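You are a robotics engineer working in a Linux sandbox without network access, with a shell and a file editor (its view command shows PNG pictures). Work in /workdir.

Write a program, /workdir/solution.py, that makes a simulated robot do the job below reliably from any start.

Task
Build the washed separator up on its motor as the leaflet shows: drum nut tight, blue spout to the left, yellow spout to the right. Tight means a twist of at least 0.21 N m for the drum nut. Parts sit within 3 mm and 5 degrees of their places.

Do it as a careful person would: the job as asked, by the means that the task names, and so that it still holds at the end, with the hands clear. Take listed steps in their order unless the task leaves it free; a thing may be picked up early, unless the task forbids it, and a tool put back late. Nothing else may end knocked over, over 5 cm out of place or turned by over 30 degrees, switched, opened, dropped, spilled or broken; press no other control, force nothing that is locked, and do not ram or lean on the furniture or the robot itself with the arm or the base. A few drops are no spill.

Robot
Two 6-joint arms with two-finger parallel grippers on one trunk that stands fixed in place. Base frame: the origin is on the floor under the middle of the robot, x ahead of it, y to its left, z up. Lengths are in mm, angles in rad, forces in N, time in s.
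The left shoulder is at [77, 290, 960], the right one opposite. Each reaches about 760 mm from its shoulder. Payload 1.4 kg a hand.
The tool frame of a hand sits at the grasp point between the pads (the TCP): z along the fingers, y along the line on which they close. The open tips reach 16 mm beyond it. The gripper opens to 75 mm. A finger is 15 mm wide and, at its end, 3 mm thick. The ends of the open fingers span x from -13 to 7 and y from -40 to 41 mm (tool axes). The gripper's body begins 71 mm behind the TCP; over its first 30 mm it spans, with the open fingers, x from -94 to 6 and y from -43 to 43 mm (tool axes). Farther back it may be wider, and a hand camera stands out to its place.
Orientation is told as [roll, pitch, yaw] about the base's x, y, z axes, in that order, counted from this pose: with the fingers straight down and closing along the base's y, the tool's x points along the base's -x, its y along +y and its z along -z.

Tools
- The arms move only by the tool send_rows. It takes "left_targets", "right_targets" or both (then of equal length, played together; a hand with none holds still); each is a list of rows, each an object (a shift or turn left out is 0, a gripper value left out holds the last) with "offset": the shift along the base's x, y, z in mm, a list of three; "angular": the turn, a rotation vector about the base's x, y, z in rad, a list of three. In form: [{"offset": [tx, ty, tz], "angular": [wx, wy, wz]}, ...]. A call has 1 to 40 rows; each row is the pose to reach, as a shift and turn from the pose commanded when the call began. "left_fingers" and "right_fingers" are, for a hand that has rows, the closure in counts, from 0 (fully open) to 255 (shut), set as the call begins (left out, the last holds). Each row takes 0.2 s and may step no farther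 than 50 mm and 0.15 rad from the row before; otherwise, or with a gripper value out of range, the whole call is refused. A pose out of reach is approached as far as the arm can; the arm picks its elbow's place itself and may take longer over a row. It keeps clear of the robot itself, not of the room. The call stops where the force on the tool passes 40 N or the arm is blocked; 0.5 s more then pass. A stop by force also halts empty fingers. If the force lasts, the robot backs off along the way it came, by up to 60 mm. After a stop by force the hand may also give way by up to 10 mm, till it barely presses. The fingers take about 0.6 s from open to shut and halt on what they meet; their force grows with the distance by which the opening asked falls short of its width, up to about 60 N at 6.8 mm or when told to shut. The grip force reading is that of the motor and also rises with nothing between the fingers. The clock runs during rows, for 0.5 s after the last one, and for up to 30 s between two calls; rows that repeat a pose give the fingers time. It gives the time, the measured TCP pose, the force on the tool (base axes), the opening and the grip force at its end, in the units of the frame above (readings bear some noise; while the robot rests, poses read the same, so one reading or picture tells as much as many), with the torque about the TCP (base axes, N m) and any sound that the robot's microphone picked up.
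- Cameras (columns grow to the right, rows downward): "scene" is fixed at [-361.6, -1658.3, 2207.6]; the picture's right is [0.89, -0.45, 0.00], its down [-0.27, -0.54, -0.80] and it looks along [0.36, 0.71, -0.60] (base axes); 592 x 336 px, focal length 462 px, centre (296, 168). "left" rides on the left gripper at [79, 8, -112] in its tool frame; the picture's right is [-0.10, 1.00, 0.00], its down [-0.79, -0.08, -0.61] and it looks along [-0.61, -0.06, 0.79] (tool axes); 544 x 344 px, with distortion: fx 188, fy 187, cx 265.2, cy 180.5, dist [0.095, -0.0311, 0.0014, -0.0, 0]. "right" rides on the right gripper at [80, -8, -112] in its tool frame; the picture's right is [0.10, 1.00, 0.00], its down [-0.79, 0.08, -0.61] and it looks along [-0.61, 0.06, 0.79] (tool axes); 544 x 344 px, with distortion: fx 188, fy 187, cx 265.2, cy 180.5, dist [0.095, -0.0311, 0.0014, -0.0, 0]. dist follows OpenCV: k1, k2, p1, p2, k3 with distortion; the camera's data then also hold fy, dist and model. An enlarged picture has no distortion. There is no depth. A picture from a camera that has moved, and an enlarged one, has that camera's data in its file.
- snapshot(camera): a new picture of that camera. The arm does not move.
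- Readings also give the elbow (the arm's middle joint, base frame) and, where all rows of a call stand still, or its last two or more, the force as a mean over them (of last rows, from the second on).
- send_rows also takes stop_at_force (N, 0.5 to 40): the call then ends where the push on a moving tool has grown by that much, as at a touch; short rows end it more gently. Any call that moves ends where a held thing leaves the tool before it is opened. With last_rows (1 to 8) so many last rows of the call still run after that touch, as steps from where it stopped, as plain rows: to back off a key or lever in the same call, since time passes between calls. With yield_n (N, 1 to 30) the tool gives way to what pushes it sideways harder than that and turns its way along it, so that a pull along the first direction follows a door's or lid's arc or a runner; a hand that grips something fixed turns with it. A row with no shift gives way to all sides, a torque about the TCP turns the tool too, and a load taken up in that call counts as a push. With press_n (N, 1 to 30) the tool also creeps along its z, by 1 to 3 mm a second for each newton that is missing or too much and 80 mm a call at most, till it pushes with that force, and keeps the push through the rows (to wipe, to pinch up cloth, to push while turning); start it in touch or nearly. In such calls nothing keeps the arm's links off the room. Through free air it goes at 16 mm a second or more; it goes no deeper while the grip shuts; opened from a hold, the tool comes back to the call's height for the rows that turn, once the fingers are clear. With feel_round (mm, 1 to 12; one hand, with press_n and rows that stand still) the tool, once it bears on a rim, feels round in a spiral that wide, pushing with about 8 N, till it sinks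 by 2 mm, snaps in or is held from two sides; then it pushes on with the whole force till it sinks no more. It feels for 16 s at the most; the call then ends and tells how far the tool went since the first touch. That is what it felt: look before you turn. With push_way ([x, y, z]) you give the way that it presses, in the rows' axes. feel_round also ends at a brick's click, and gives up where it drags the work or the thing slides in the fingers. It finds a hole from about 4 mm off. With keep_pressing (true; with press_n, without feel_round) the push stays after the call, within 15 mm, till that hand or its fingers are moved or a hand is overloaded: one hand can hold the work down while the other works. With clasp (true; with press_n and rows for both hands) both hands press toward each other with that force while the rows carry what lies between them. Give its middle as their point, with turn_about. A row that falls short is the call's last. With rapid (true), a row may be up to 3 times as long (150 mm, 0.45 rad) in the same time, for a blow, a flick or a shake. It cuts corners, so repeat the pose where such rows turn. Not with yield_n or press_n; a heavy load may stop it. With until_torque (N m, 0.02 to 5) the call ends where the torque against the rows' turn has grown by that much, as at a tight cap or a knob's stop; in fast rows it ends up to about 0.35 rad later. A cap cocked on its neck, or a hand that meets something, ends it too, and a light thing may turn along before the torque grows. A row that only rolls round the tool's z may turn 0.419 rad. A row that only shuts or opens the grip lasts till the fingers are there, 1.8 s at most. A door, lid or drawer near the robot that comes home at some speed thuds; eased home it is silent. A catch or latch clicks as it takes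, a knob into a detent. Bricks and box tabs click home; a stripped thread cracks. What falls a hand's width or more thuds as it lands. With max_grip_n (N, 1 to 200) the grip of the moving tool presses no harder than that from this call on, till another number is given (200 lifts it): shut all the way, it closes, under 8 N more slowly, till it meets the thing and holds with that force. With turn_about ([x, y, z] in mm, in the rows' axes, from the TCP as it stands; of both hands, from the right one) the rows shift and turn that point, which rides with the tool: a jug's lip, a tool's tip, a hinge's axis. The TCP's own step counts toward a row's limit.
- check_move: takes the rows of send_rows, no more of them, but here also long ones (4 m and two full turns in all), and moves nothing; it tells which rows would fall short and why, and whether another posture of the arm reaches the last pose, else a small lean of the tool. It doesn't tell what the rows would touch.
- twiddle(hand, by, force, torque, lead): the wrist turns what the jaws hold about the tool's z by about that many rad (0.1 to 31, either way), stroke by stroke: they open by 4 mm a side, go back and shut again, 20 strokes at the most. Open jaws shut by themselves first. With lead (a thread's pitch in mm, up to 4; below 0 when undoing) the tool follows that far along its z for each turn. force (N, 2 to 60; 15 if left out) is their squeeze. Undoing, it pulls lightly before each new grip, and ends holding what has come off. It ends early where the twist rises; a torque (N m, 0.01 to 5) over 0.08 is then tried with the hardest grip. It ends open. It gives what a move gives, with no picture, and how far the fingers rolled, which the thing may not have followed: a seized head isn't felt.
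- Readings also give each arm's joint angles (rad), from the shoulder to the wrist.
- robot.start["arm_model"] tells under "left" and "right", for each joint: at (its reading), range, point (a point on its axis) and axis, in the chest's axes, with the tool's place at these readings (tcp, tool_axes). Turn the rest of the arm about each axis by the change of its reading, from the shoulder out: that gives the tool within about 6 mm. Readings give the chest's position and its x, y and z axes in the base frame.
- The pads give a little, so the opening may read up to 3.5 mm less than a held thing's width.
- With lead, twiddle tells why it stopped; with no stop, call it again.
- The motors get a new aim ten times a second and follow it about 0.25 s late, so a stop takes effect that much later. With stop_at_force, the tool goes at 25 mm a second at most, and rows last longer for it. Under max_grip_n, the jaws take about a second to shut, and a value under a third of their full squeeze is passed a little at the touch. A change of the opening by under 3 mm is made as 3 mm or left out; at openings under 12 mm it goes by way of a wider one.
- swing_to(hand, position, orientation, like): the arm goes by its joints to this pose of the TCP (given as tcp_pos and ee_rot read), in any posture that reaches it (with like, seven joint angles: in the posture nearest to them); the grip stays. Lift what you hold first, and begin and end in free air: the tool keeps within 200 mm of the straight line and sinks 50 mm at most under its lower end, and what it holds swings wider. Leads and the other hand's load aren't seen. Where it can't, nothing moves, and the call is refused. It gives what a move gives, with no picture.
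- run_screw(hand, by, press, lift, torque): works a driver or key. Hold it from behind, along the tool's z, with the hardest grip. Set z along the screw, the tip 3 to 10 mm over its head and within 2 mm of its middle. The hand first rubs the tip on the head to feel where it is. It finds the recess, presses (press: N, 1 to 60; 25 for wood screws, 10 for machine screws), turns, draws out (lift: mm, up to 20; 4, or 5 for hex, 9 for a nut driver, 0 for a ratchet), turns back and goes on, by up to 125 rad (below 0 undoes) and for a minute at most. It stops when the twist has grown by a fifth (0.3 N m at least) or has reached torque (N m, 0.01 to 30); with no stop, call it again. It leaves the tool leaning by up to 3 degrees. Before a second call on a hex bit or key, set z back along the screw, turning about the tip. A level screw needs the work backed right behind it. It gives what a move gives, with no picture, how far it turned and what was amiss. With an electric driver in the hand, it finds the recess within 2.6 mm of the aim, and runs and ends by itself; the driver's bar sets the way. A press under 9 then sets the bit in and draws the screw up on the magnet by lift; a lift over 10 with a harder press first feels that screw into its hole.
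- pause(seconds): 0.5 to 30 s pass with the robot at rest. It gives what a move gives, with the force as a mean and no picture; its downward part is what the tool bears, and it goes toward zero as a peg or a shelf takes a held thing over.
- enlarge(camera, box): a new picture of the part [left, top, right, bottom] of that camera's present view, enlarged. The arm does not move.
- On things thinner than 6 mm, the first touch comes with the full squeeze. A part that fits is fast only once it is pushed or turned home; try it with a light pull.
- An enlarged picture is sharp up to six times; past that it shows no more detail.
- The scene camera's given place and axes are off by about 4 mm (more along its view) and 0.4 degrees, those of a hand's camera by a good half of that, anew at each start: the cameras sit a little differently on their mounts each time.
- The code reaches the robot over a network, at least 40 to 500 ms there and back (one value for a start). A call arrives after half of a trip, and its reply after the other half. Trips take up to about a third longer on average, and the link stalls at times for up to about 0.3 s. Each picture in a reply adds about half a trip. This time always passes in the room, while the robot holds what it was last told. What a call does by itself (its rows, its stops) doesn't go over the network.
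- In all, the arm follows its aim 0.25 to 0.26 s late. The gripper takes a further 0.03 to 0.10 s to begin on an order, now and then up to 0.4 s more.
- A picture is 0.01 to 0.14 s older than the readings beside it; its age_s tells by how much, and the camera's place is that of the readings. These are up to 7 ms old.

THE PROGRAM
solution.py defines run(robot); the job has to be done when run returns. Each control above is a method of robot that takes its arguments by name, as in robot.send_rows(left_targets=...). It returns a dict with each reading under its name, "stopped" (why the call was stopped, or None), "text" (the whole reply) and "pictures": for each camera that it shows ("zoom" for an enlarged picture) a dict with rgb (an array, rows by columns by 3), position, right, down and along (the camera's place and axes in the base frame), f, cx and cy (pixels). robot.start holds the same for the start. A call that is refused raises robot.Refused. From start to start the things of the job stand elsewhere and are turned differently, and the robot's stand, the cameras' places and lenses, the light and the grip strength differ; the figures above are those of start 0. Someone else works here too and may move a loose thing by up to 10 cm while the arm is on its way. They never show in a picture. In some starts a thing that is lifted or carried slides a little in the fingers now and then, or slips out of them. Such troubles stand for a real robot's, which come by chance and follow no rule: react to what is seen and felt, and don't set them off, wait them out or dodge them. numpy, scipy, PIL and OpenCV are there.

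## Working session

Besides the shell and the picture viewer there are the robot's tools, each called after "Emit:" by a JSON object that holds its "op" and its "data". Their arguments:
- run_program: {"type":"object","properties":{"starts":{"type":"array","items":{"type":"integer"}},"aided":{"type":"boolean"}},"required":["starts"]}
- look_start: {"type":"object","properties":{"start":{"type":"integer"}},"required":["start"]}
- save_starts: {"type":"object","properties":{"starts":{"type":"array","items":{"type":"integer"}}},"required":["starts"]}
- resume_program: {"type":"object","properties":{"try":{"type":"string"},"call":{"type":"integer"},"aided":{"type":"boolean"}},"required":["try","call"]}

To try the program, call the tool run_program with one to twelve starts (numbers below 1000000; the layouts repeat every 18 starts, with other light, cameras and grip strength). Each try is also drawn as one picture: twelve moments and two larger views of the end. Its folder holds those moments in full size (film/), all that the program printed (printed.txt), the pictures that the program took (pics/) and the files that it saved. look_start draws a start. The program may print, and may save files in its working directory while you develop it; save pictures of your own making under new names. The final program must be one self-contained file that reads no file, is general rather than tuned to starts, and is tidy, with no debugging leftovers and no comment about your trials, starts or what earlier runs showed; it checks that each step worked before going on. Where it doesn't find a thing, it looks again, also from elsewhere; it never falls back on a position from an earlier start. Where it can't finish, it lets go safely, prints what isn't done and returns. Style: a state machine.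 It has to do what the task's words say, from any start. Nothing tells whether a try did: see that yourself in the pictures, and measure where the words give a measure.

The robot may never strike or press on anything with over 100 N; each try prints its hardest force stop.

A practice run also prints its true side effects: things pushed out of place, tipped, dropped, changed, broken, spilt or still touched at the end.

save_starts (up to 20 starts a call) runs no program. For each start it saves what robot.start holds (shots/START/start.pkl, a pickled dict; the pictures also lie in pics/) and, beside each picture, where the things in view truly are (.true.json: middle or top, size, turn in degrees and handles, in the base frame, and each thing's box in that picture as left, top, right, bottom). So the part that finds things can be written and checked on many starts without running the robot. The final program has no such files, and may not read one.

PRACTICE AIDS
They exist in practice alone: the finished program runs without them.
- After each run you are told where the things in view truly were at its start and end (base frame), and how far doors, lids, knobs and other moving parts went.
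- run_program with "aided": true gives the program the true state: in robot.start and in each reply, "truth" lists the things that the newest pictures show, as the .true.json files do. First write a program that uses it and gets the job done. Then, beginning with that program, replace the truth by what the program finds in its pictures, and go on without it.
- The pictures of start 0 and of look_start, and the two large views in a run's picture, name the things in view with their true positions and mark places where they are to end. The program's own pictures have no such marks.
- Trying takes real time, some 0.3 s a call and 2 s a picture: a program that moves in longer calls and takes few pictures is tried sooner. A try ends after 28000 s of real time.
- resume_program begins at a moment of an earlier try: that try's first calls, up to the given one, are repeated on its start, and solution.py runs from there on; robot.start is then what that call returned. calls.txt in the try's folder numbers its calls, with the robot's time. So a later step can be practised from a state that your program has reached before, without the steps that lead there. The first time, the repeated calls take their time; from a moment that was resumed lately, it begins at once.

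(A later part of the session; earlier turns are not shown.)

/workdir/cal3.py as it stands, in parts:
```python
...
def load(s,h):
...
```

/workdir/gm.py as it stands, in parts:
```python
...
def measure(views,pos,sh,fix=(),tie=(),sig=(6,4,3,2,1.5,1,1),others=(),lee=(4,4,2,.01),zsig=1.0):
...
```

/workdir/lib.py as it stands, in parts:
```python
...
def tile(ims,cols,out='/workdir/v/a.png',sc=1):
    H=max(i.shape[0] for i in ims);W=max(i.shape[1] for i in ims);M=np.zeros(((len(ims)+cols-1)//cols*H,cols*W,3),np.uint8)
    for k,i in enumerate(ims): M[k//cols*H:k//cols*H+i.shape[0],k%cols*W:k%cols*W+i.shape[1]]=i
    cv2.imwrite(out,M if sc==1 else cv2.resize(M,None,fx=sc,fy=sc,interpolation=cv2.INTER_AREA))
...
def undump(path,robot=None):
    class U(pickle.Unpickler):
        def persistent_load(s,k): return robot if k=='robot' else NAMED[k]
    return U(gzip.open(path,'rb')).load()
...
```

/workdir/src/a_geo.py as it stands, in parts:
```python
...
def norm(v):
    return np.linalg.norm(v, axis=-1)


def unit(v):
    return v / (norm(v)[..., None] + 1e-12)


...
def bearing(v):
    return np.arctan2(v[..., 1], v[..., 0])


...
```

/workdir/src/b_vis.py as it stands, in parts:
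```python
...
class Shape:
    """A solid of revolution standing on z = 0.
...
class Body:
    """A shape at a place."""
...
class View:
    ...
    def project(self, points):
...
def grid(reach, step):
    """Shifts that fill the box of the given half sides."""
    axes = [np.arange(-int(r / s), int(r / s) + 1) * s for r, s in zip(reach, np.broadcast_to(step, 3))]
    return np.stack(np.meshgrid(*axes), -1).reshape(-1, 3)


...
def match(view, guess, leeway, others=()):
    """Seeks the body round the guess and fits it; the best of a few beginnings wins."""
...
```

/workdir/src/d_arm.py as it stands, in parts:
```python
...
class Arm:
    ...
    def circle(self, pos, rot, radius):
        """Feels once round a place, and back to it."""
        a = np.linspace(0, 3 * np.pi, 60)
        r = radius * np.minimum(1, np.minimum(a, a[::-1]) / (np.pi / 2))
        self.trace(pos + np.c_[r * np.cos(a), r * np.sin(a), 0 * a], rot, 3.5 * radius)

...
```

View /workdir/v/a.png

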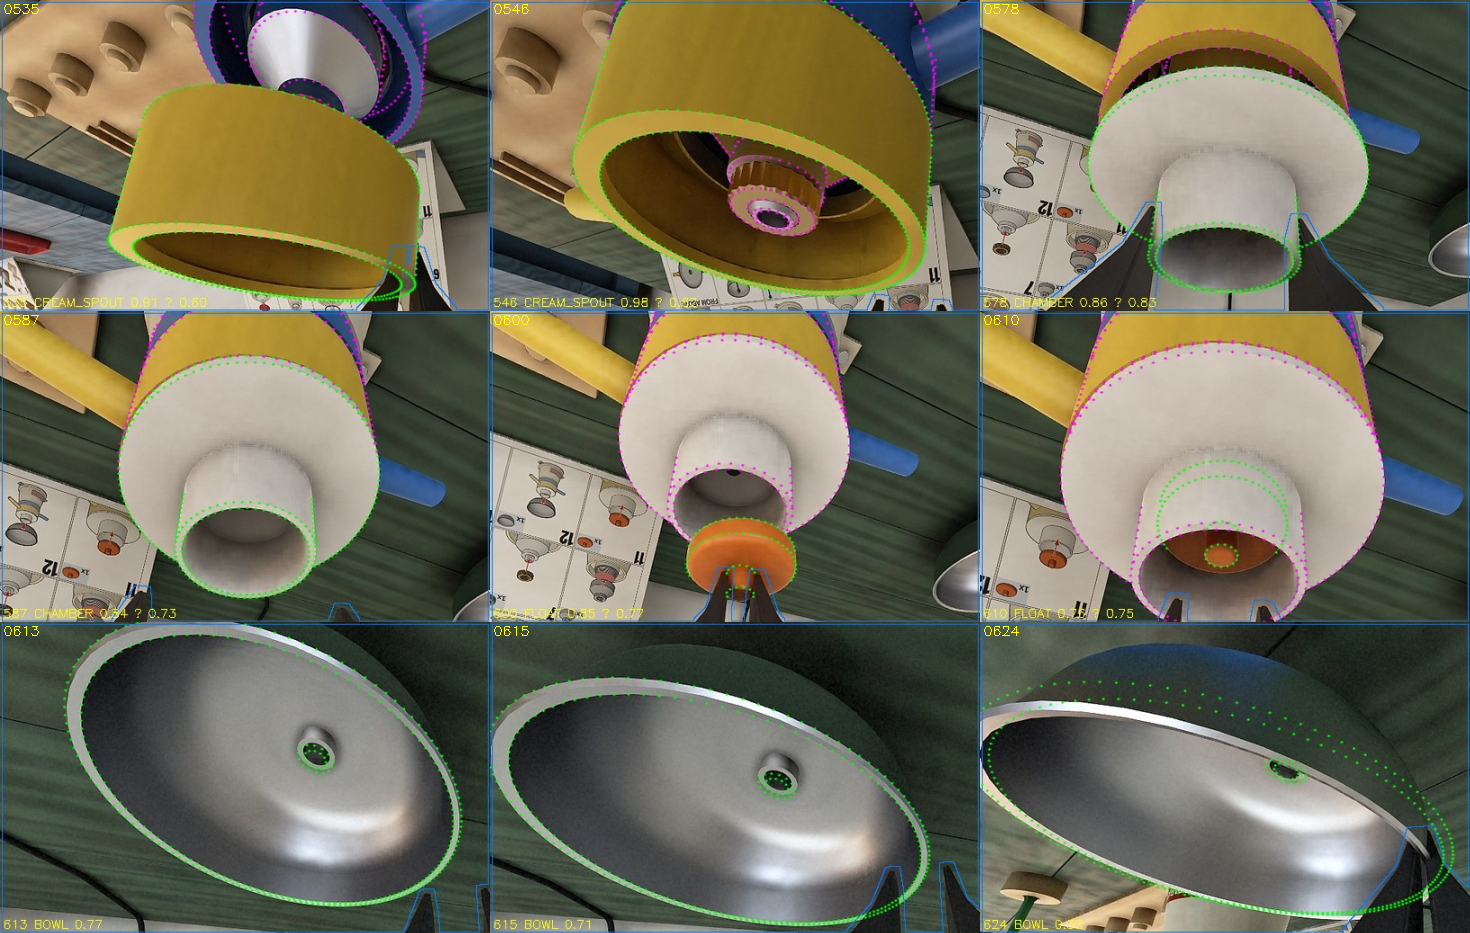

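```bash
cd /workdir && cat > t4.py <<'E'
exec(open('/workdir/lib.py').read())
ims=[]
for f,pos in (('027_start4/v/0518',None),('027_start4/v/0520',None),('028_start4/v/0524',None),('028_start4/v/0615',None)):
    v,fits=undump(f'runs/{f}.pkl')
    c=np.array([644,191,730.])
    px=v.project(c+grid([95,95,0],95)[:,None]+np.array([[0,0,-5],[0,0,85]])).reshape(-1,2)
    lo=np.clip(px.min(0),0,v.size).astype(int); hi=np.clip(px.max(0),0,v.size).astype(int)
    im=(255*(v.rgb[lo[1]:hi[1],lo[0]:hi[0],::-1]/255.)**0.55).astype(np.uint8)
    s=700/im.shape[1]; ims.append(cv2.resize(im,None,fx=s,fy=s,interpolation=cv2.INTER_CUBIC)); print(v.eye)
tile(ims,2)
E
python3 t4.py
```

```text
[ 470.64 -132.08  877.68]
[ 469.96 -132.46  836.74]
[ 471.55 -134.85  877.78]
[492.22 222.94 897.64]
```

View /workdir/v/a.png

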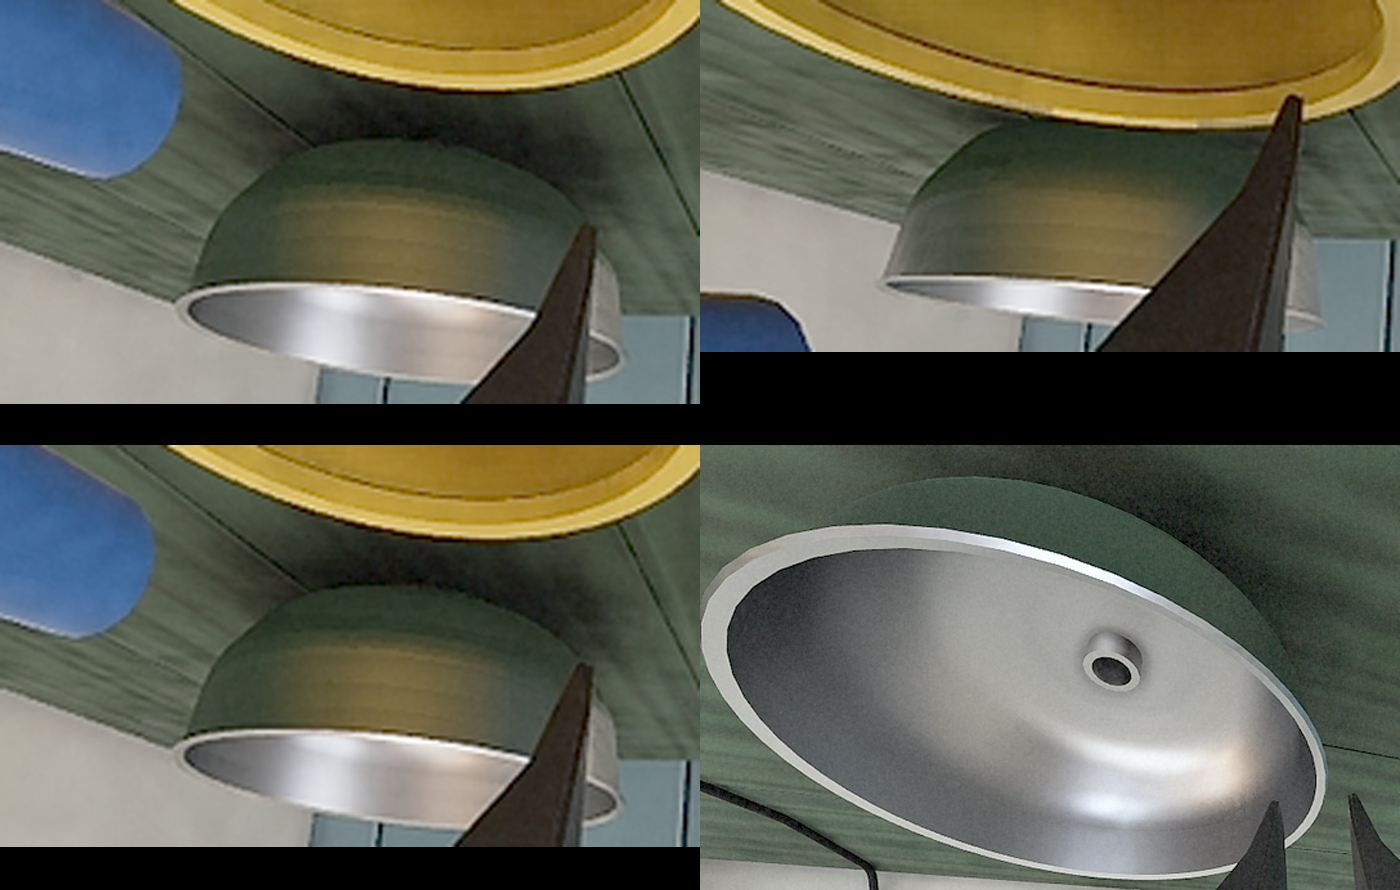

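```bash
cd /workdir && sed -n 1,60p meas.py; cat m3.py | head -40
```

```text
import numpy as np, cv2, pickle
from scipy.optimize import least_squares
from scipy.spatial.transform import Rotation as Rot
np.set_printoptions(precision=2,suppress=True,linewidth=200)
def grid(p,out,sc=2.5,box=None):
    im=p['rgb'][:,:,::-1].astype(np.float32)/255
    im=(im**0.7*255).astype(np.uint8)
    if box is None: box=(0,0,im.shape[1],im.shape[0])
    im=cv2.resize(im[box[1]:box[3],box[0]:box[2]],None,fx=sc,fy=sc,interpolation=cv2.INTER_CUBIC)
    for x in range((box[0]+19)//20*20,box[2],20):
        X=int((x-box[0]+.5)*sc); cv2.line(im,(X,0),(X,6),(0,255,255)); cv2.putText(im,str(x),(X-10,18),0,.35,(0,255,255))
    for y in range((box[1]+19)//20*20,box[3],20):
        Y=int((y-box[1]+.5)*sc); cv2.line(im,(0,Y),(6,Y),(0,255,255)); cv2.putText(im,str(y),(8,Y+4),0,.35,(0,255,255))
    if out: cv2.imwrite(out,im)
    return im
exec(open('gm.py').read())
V=load7(); ims=[]
def go(name,names,sh,fix=(),tie=(),dz=0,**k):
    print(name); r=measure([V[n][0] for n in names],V[names[0]][1]+dz*UP,sh,fix,tie,**k); ims.extend(r[0]); return r[1]
go('div',['div0','div1'],S([(29,0),(13.3,17),(13.3,27),(9.7,27),(9.7,17),(12,15),(27,0)],[(29,0),(13.3,17),(13.3,27),(9.7,27)]),[(0,0),(0,1)],[(1,2,0),(2,3,1)])
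go('float',['float0','float1'],S([(0,0),(23.5,0),(23.5,8),(22,10),(6,10),(6,21),(5,22),(0,22)],[(23.5,1),(23.2,9),(6,10),(5.5,21.7)]),[(0,0)],[])
go('nut',['nut0','nut1'],S([(8.5,0),(15,0),(15,12),(8.5,12)],[(15,12,1),(8.5,12,-1),(15,0)]),[(2,1)],[(0,1,1),(0,2,0)],lee=(8,8,2,.01))
go('plug',['plug0','plug1'],S([(0,-5),(25,-5),(25,25),(4.5,25),(4.5,75),(11,75),(11,90),(0,90)],[(25,-5),(25,25),(7,25),(11,76),(10.5,89.7)]),[(0,1)],[(0,1,0),(1,2,1)])
go('chamber',['chamber0','chamber1'],S([(0,0),(51,0),(51,6),(58,6),(58,9),(28.5,9),(28.5,43),(26.4,43),(26.4,9),(0,9)],[(58,6),(58,9),(28.5,43),(26.4,43),(28.5,9),(3.9,9),(26.4,9)]),[(0,0),(2,1)],[(0,1,0),(2,3,1),(2,4,0),(3,6,0),(1,4,1),(5,6,1)])
go('bowl',['bowl0','bowl1'],S([(0,0),(26,0),(26,20),(55,22),(78,45),(83,78),(80,78),(75,45),(55,25),(9,25),(9,28),(0,28)],[(83,78),(80,78),(9,28),(6,28)]),[(0,0),(0,1)],[(0,1,1),(2,3,1)])
go('motor',['motor0','motor1'],S([(0,0),(74,0),(74,8),(69,10),(58,110),(52,110),(52,90),(14,90),(14,91),(5,91),(4,104),(0,104)],[(58,110),(52,110),(13.6,91.3),(74,0),(74,8),(52,90),(69,10)]),[(0,0),(3,1)],[(0,1,1),(1,5,0)],lee=(8,8,3,.01))
tile(ims,4,sc=.8)
```

```bash
cd /workdir && cat gm.py; python3 - <<'E'
import json,glob
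T=json.load(open(glob.glob('/workdir/shots/0/pics/*scene*.true.json')[0])); T=T if isinstance(T,list) else T.get('things',T)
for t in T:
    if t['name'] in ('milk bowl','float','milk plug','float chamber'): print(t)
E
```

```text
import os; os.environ['OMP_NUM_THREADS']='1'
exec(open('/workdir/lib.py').read())
from scipy.optimize import least_squares
def mkview(d):
    v=View.__new__(View); v.__dict__.update(d); v.maps={}; v.image=cv2.GaussianBlur(v.rgb.astype(np.float32),(0,0),0.7); return v
def load7():
    L=pickle.load(open('/workdir/runs/007_start7/log.pkl','rb'))
    return {l[0]:(mkview(l[2]),l[3]) for l in L if len(l)>2}
def measure(views,pos,sh,fix=(),tie=(),sig=(6,4,3,2,1.5,1,1),others=(),lee=(4,4,2,.01),zsig=1.0):
    rims0=sh.rims[:,:2].copy(); n=len(rims0); rm=rims0.copy()
    fits=[match(v,Body(sh,pos),lee,others) for v in views]
    poses=[(f.pos,f.rot) for f in fits]
    for it,sg in enumerate(sig):
        obs=[]
        for v,(p,R) in zip(views,poses):
            b=Body(sh,p,R); keep=sh.rims.copy(); fl=sh.flanks; sh.flanks=np.zeros((0,5)); sh.rims[:,3]=np.arange(n)
            rows=visible_edges(v,b,others,4); sh.rims=keep; sh.flanks=fl
            I=rows[:,7].astype(int); D=unit(rows[:,:3]*FLAT); rows[:,:3]=D*rm[I,:1]+rm[I,1:2]*UP
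            P,uv,nr=pixels_and_normals(v,b,rows)
            outward=v.project(P+0.1*D@R.T)-uv
            off,w=v.nearest_edges(uv,nr,rows[:,6]*np.sign((outward*nr).sum(1)),sg); w=w*(v.at(v.hidden,uv)==0)
            obs.append((D,I,uv+off[:,None]*nr,nr,w))
        def res(x,full=False):
            r=x[:2*n].reshape(n,2); o=[]; pr2=[]
            for k,(v,(p,R),(D,I,q,nr,w)) in enumerate(zip(views,poses,obs)):
                d=x[2*n+5*k:][:5]; P=D*r[I,:1]+r[I,1:2]*UP; RR=turn([d[3]/100,d[4]/100,0])@R
                o.append(((v.project(p+d[:3]+P@RR.T)-q)*nr).sum(1)*w)
                pr2+=[RR[:2,2]/.004*1.5,[(p[2]+d[2]-pos[2])/zsig*1.5],(p[:2]+d[:2]-np.mean([pp[0][:2]+x[2*n+5*kk:][:2] for kk,pp in enumerate(poses)],0))/.7*1.5]
            if full: return o
            pr=(r-rims0)*(.3 if it>1 else 2)
            for i,j in fix: pr[i,j]*=300
            e=np.concatenate(o); e=np.sign(e)*np.sqrt(np.log1p((e/(.4*sg))**2))*.4*sg
            return np.concatenate([e,pr.ravel(),[30*(r[a,j]-r[b,j]) for a,b,j in tie]]+pr2)
        x=least_squares(res,np.r_[rm.ravel(),np.zeros(5*len(views))],max_nfev=15).x
        out=res(x,True); rm=x[:2*n].reshape(n,2)
        poses=[(p+x[2*n+5*k:][:3],turn([*x[2*n+5*k+3:][:2]/100,0])@R) for k,(p,R) in enumerate(poses)]
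    e=np.concatenate(out);I=np.concatenate([o[1] for o in obs]);w=np.concatenate([o[4] for o in obs])
    print('  '+'; '.join(f'{r:.2f},{z:.2f} ({((I==i)&(w>0.25)&(abs(e)<.7)).sum()}/{(I==i).sum()})' for i,(r,z) in enumerate(rm)))
    print('  tilt',[np.degrees(R[:2,2]).round(1).tolist() for p,R in poses],[(p-pos).round(1).tolist() for p,R in poses])
    ims=[]
    for v,(p,R),(D,I,q,nr,w) in zip(views,poses,obs):
        im=draw(v,[])
        for u,vv in v.project(p+(D*rm[I,:1]+rm[I,1:2]*UP)@R.T): cv2.circle(im,(int(u*16),int(vv*16)),10,(0,255,0),-1,cv2.LINE_AA,4)
        ims.append(im)
    return ims,poses
def S(profile,rims,flanks=()): return Shape(profile,'pale',[(*r,0,1)[:2]+((r[2],1) if len(r)>2 else (0,1)) for r in rims],flanks,[rims[0][:2]])
def scatter(sets,xr,yr,size=(260,220),label=''):
    im=np.full((size[1],size[0],3),255,np.uint8); f=lambda x,y:(int((x-xr[0])/(xr[1]-xr[0])*size[0]),int((yr[1]-y)/(yr[1]-yr[0])*size[1]))
    cv2.line(im,f(0,yr[0]),f(0,yr[1]),(180,180,180));cv2.line(im,f(xr[0],0),f(xr[1],0),(180,180,180));cv2.rectangle(im,(0,0),size,(0,0,0))
    for k,(x,y) in enumerate(sets):
        for a,b in zip(x,y): cv2.circle(im,f(a,b),2,[(200,0,0),(0,0,220),(0,150,0),(0,150,200)][k%4],-1)
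    cv2.putText(im,f'{label} x{xr} y{yr}',(3,12),0,.35,(0,0,0)); return im
def ray(v,u,w): return unit(v.axes@np.r_[(np.array([u,w])-v.centre)/v.focal,1])
def tri(*obs):
    A=sum(np.eye(3)-np.outer(d,d) for d in [ray(*o) for o in obs]); b=sum((np.eye(3)-np.outer(d,d))@o[0].eye for o in obs for d in [ray(*o)])
    p=np.linalg.solve(A,b); return p,[np.round(o[0].project(p)-o[1:],1).tolist() for o in obs]
def onz(v,u,w,z): d=ray(v,u,w); return v.eye+d*(z-v.eye[2])/d[2]
{'name': 'float chamber', 'centre': [344.0, 565.0, 751.0], 'size': [116.0, 116.0, 43.0], 'yaw': 143.0, 'tilt': 0, 'foot_top_z': [730.0, 773.0], 'box': [223, 126, 243, 139]}
{'name': 'float', 'centre': [409.0, -380.0, 741.0], 'size': [47.0, 47.0, 22.0], 'yaw': 45.0, 'tilt': 0, 'foot_top_z': [730.0, 752.0], 'box': [316, 228, 326, 236]}
{'name': 'milk bowl', 'centre': [618.0, 567.0, 769.0], 'size': [166.0, 162.0, 78.0], 'yaw': 147.0, 'tilt': 0, 'foot_top_z': [730.0, 808.0], 'box': [265, 105, 289, 126]}
{'name': 'milk plug', 'centre': [399.0, -225.0, 780.0], 'size': [22.0, 22.0, 90.0], 'yaw': -78.0, 'tilt': 0, 'foot_top_z': [735.0, 825.0]}
```

```bash
cd /workdir && cat > t5.py <<'E'
exec(open('/workdir/gm.py').read())
import re
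ims=[]
sets=[['028_start4/v/0613','028_start4/v/0615']]
for r in ('010_start0','010_start5','010_start7','010_start4'):
    L=open(f'runs/{r}/log.txt').read(); n=[int(m) for m in re.findall(r'\[(\d+) \d+s\]\s+fit BOWL sup 0\.[6-9]',L)]
    if n: sets.append([f'{r}/v/{n[-1]:04d}'])
for names in sets:
    V=[undump(f'runs/{n}.pkl') for n in names]
    f=[f for f in V[0][1] if f[0].shape is BOWL.shape][0][0]
    sh=Shape(BOWL.shape.profile,'pale',[(84.6,78,1,1),(80.8,78,0,1),(6,27.5,-1,1),(9,27.5,0,1),(84.6,76,0,1)],patches=[(20,16)])
    print(names); r=measure([v for v,_ in V],f.pos,sh,[(0,1)],[(0,1,1),(2,3,1),(0,4,0)],lee=(2,2,2,.01),sig=(4,3,2,1.5,1,1),zsig=.5); ims+=r[0]
v,_=undump('runs/027_start4/v/0520.pkl')
f=match(v,Body(Shape(BOWL.shape.profile,'pale',[(84.6,78,1,1),(80.8,78,0,1)],[(79.5,48,83,74,2)],patches=[(20,16)]),[644,191,730]),(4,4,3,.01)); print(f.pos,f.support)
d=unit((f.pos-v.eye)*FLAT); t=np.cross(UP,d)
r,z=np.meshgrid(np.arange(-95,95,.2),np.arange(95,-5,-.2))
D=norm((f.pos-v.eye)*FLAT)
P=f.pos+(r*np.sqrt(1-(r/D)**2))[...,None]*t-(r*r/D)[...,None]*d+z[...,None]*UP
im=cv2.remap((255*(v.rgb[:,:,::-1]/255.)**0.55).astype(np.uint8),v.project(P).astype(np.float32),None,cv2.INTER_CUBIC)
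for s in (1,-1):
    for a,b in BOWL.shape.profile: cv2.circle(im,(int((s*a+95)/.2),int((95-b)/.2)),2,(0,0,255),-1)
cv2.imwrite('v/b.png',im)
tile(ims,3,sc=.9)
E
python3 t5.py
```

```text
['028_start4/v/0613', '028_start4/v/0615']
  85.52,78.00 (154/340); 81.41,77.97 (320/340); 4.41,25.39 (6/33); 10.55,25.39 (32/49); 85.52,76.00 (0/0)
  tilt [[0.0, -0.2], [0.1, -0.2]] [[-0.1, -0.0, 0.2], [-0.1, 0.5, -0.2]]
['010_start0/v/0043']
  85.17,78.00 (51/170); 80.74,78.00 (75/170); 6.00,27.50 (0/0); 9.00,27.50 (0/0); 85.17,77.92 (21/38)
  tilt [[-0.0, -0.0]] [[-0.8, 0.3, 0.0]]
['010_start5/v/0070']
  85.78,78.00 (106/170); 81.52,77.99 (147/170); 5.68,23.75 (8/19); 8.93,23.75 (16/29); 85.78,76.00 (0/0)
  tilt [[-0.0, -0.3]] [[-0.1, -0.2, 0.0]]
['010_start7/v/0045']
  85.34,78.00 (60/170); 80.99,77.99 (87/170); 6.00,27.50 (0/0); 9.00,27.50 (0/0); 85.34,77.95 (30/36)
  tilt [[0.0, -0.0]] [[-0.9, -0.4, 0.0]]
['010_start4/v/0061']
  85.66,78.00 (93/170); 81.47,77.98 (140/170); 5.19,24.22 (5/17); 8.41,24.22 (11/26); 85.66,76.00 (0/0)
  tilt [[0.1, 0.0]] [[0.0, 0.0, 0.0]]
[645.92 190.91 729.14] 0.8145161290322581
```

```bash
cd /workdir && python3 -c "
import cv2,numpy as np
a=cv2.imread('v/a.png');b=cv2.imread('v/b.png'); w=max(a.shape[1],b.shape[1]); M=np.zeros((a.shape[0]+b.shape[0],w,3),np.uint8); M[:a.shape[0],:a.shape[1]]=a; M[a.shape[0]:,:b.shape[1]]=b; cv2.imwrite('v/c.png',M)"
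```

```text
(no output)
```

View /workdir/v/c.png

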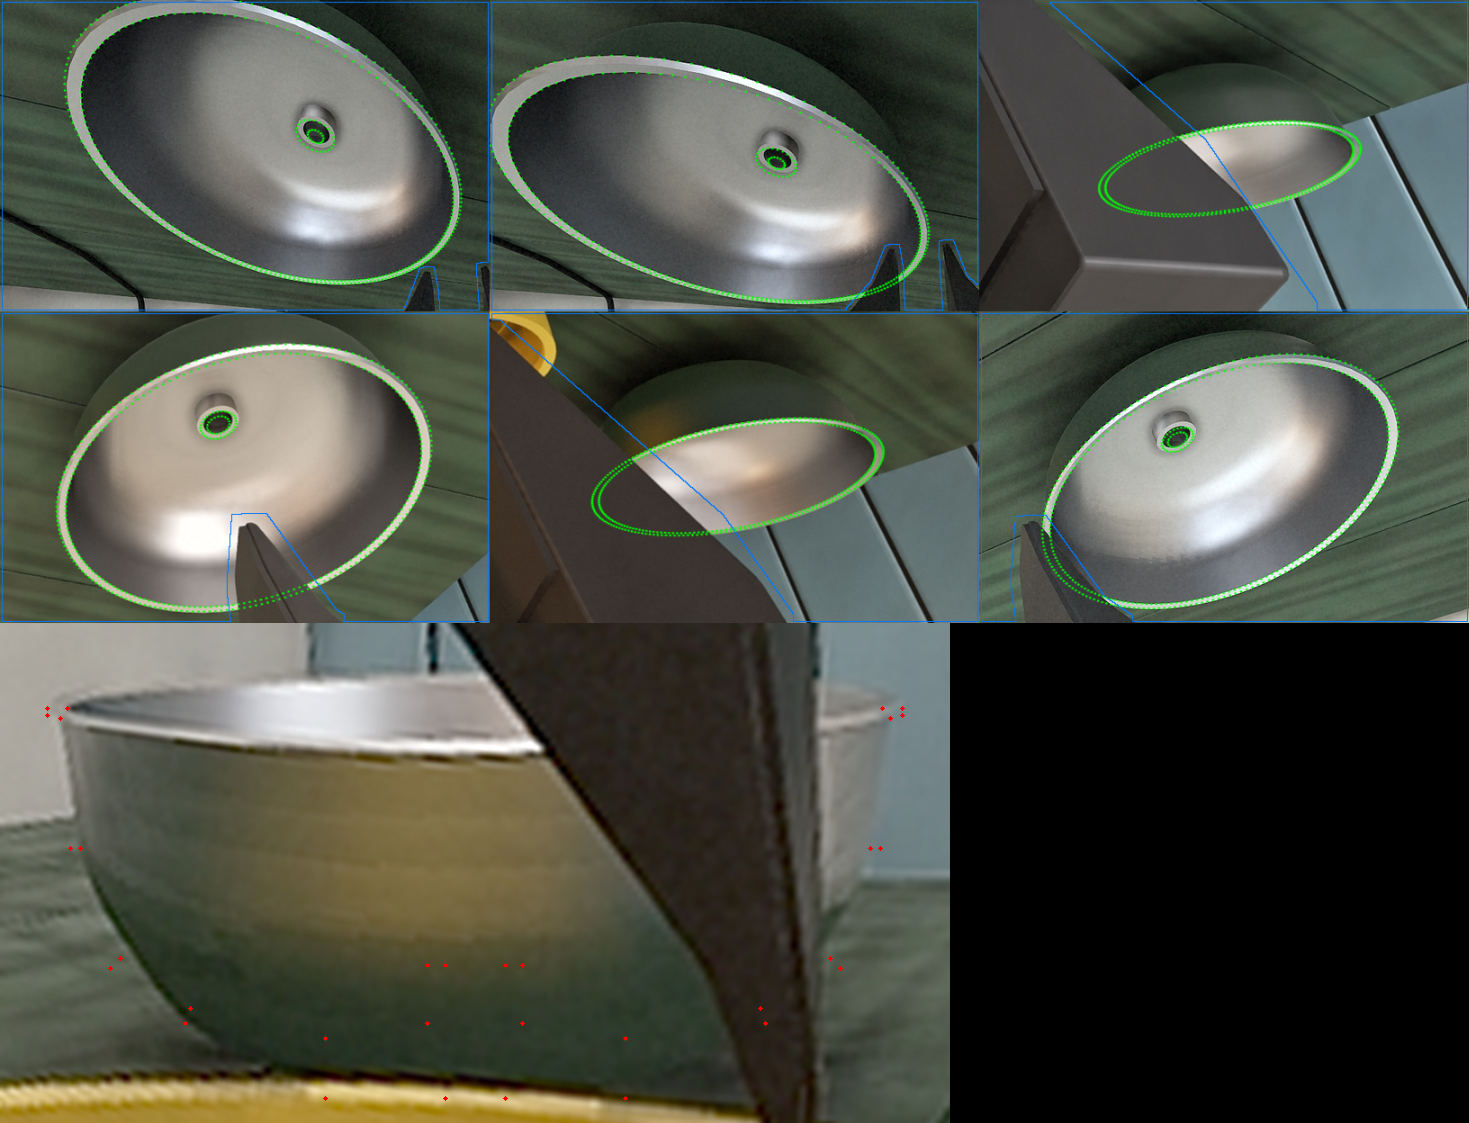

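```bash
cd /workdir && cat > t6.py <<'E'
exec(open('/workdir/gm.py').read())
# unwrap the rim onto the plane z=78 (radius across, angle along)
out=[]
for n in ('028_start4/v/0613','028_start4/v/0615','010_start5/v/0070'):
    v,fits=undump(f'runs/{n}.pkl'); f=[f for f in fits if f[0].shape is BOWL.shape][0][0]
    sh=Shape([(0,0),(5,0),(5,5),(0,5)],'pale',[(81.4,78,0,1)],patches=[(20,16)])
    f=Fit(v,Body(sh,f.pos),(2,2,.3,.003),spread=2); print(f.pos,f.support,v.eye-f.pos)
    a,r=np.meshgrid(bearing(v.eye-f.pos)+np.linspace(-np.pi,np.pi,1400),np.arange(76,92,.1))
    P=f.pos+np.stack([r*np.cos(a),r*np.sin(a),78+0*r],-1)@f.rot.T
    im=cv2.remap((255*(v.rgb[:,:,::-1]/255.)**0.7).astype(np.uint8),v.project(P).astype(np.float32),None,cv2.INTER_CUBIC)
    for k in range(78,92,2):
        im[int((k-76)*10),::12]=(0,0,255); cv2.putText(im,str(k),(0,int((k-76)*10)+4),0,.35,(0,255,255))
    out.append(im)
    d=unit((v.eye-f.pos)*FLAT); t=np.cross(UP,d)
    x,y=np.meshgrid(np.arange(-18,18,.1),np.arange(-18,18,.1))
    P=f.pos+x[...,None]*t+y[...,None]*d+25*UP
    im=cv2.remap((255*(v.rgb[:,:,::-1]/255.)**0.9).astype(np.uint8),v.project(P).astype(np.float32),None,cv2.INTER_CUBIC)
    for rr in (6,9): cv2.circle(im,(180,180),rr*10,(0,0,255))
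    out.append(im)
M=np.vstack(out[::2]); T=np.hstack(out[1::2]); T=np.pad(T,((0,0),(0,1400-T.shape[1]),(0,0)))
cv2.imwrite('v/a.png',np.vstack([M,T]))
E
python3 t6.py
```

```text
[641.83 190.28 729.55] 1.0 [-150.61   31.97  208.18]
[641.91 190.81 729.2 ] 0.9741935483870968 [-149.69   32.14  168.44]
[562.98 613.03 730.92] 0.9483870967741935 [-239.77 -194.42  359.26]
```

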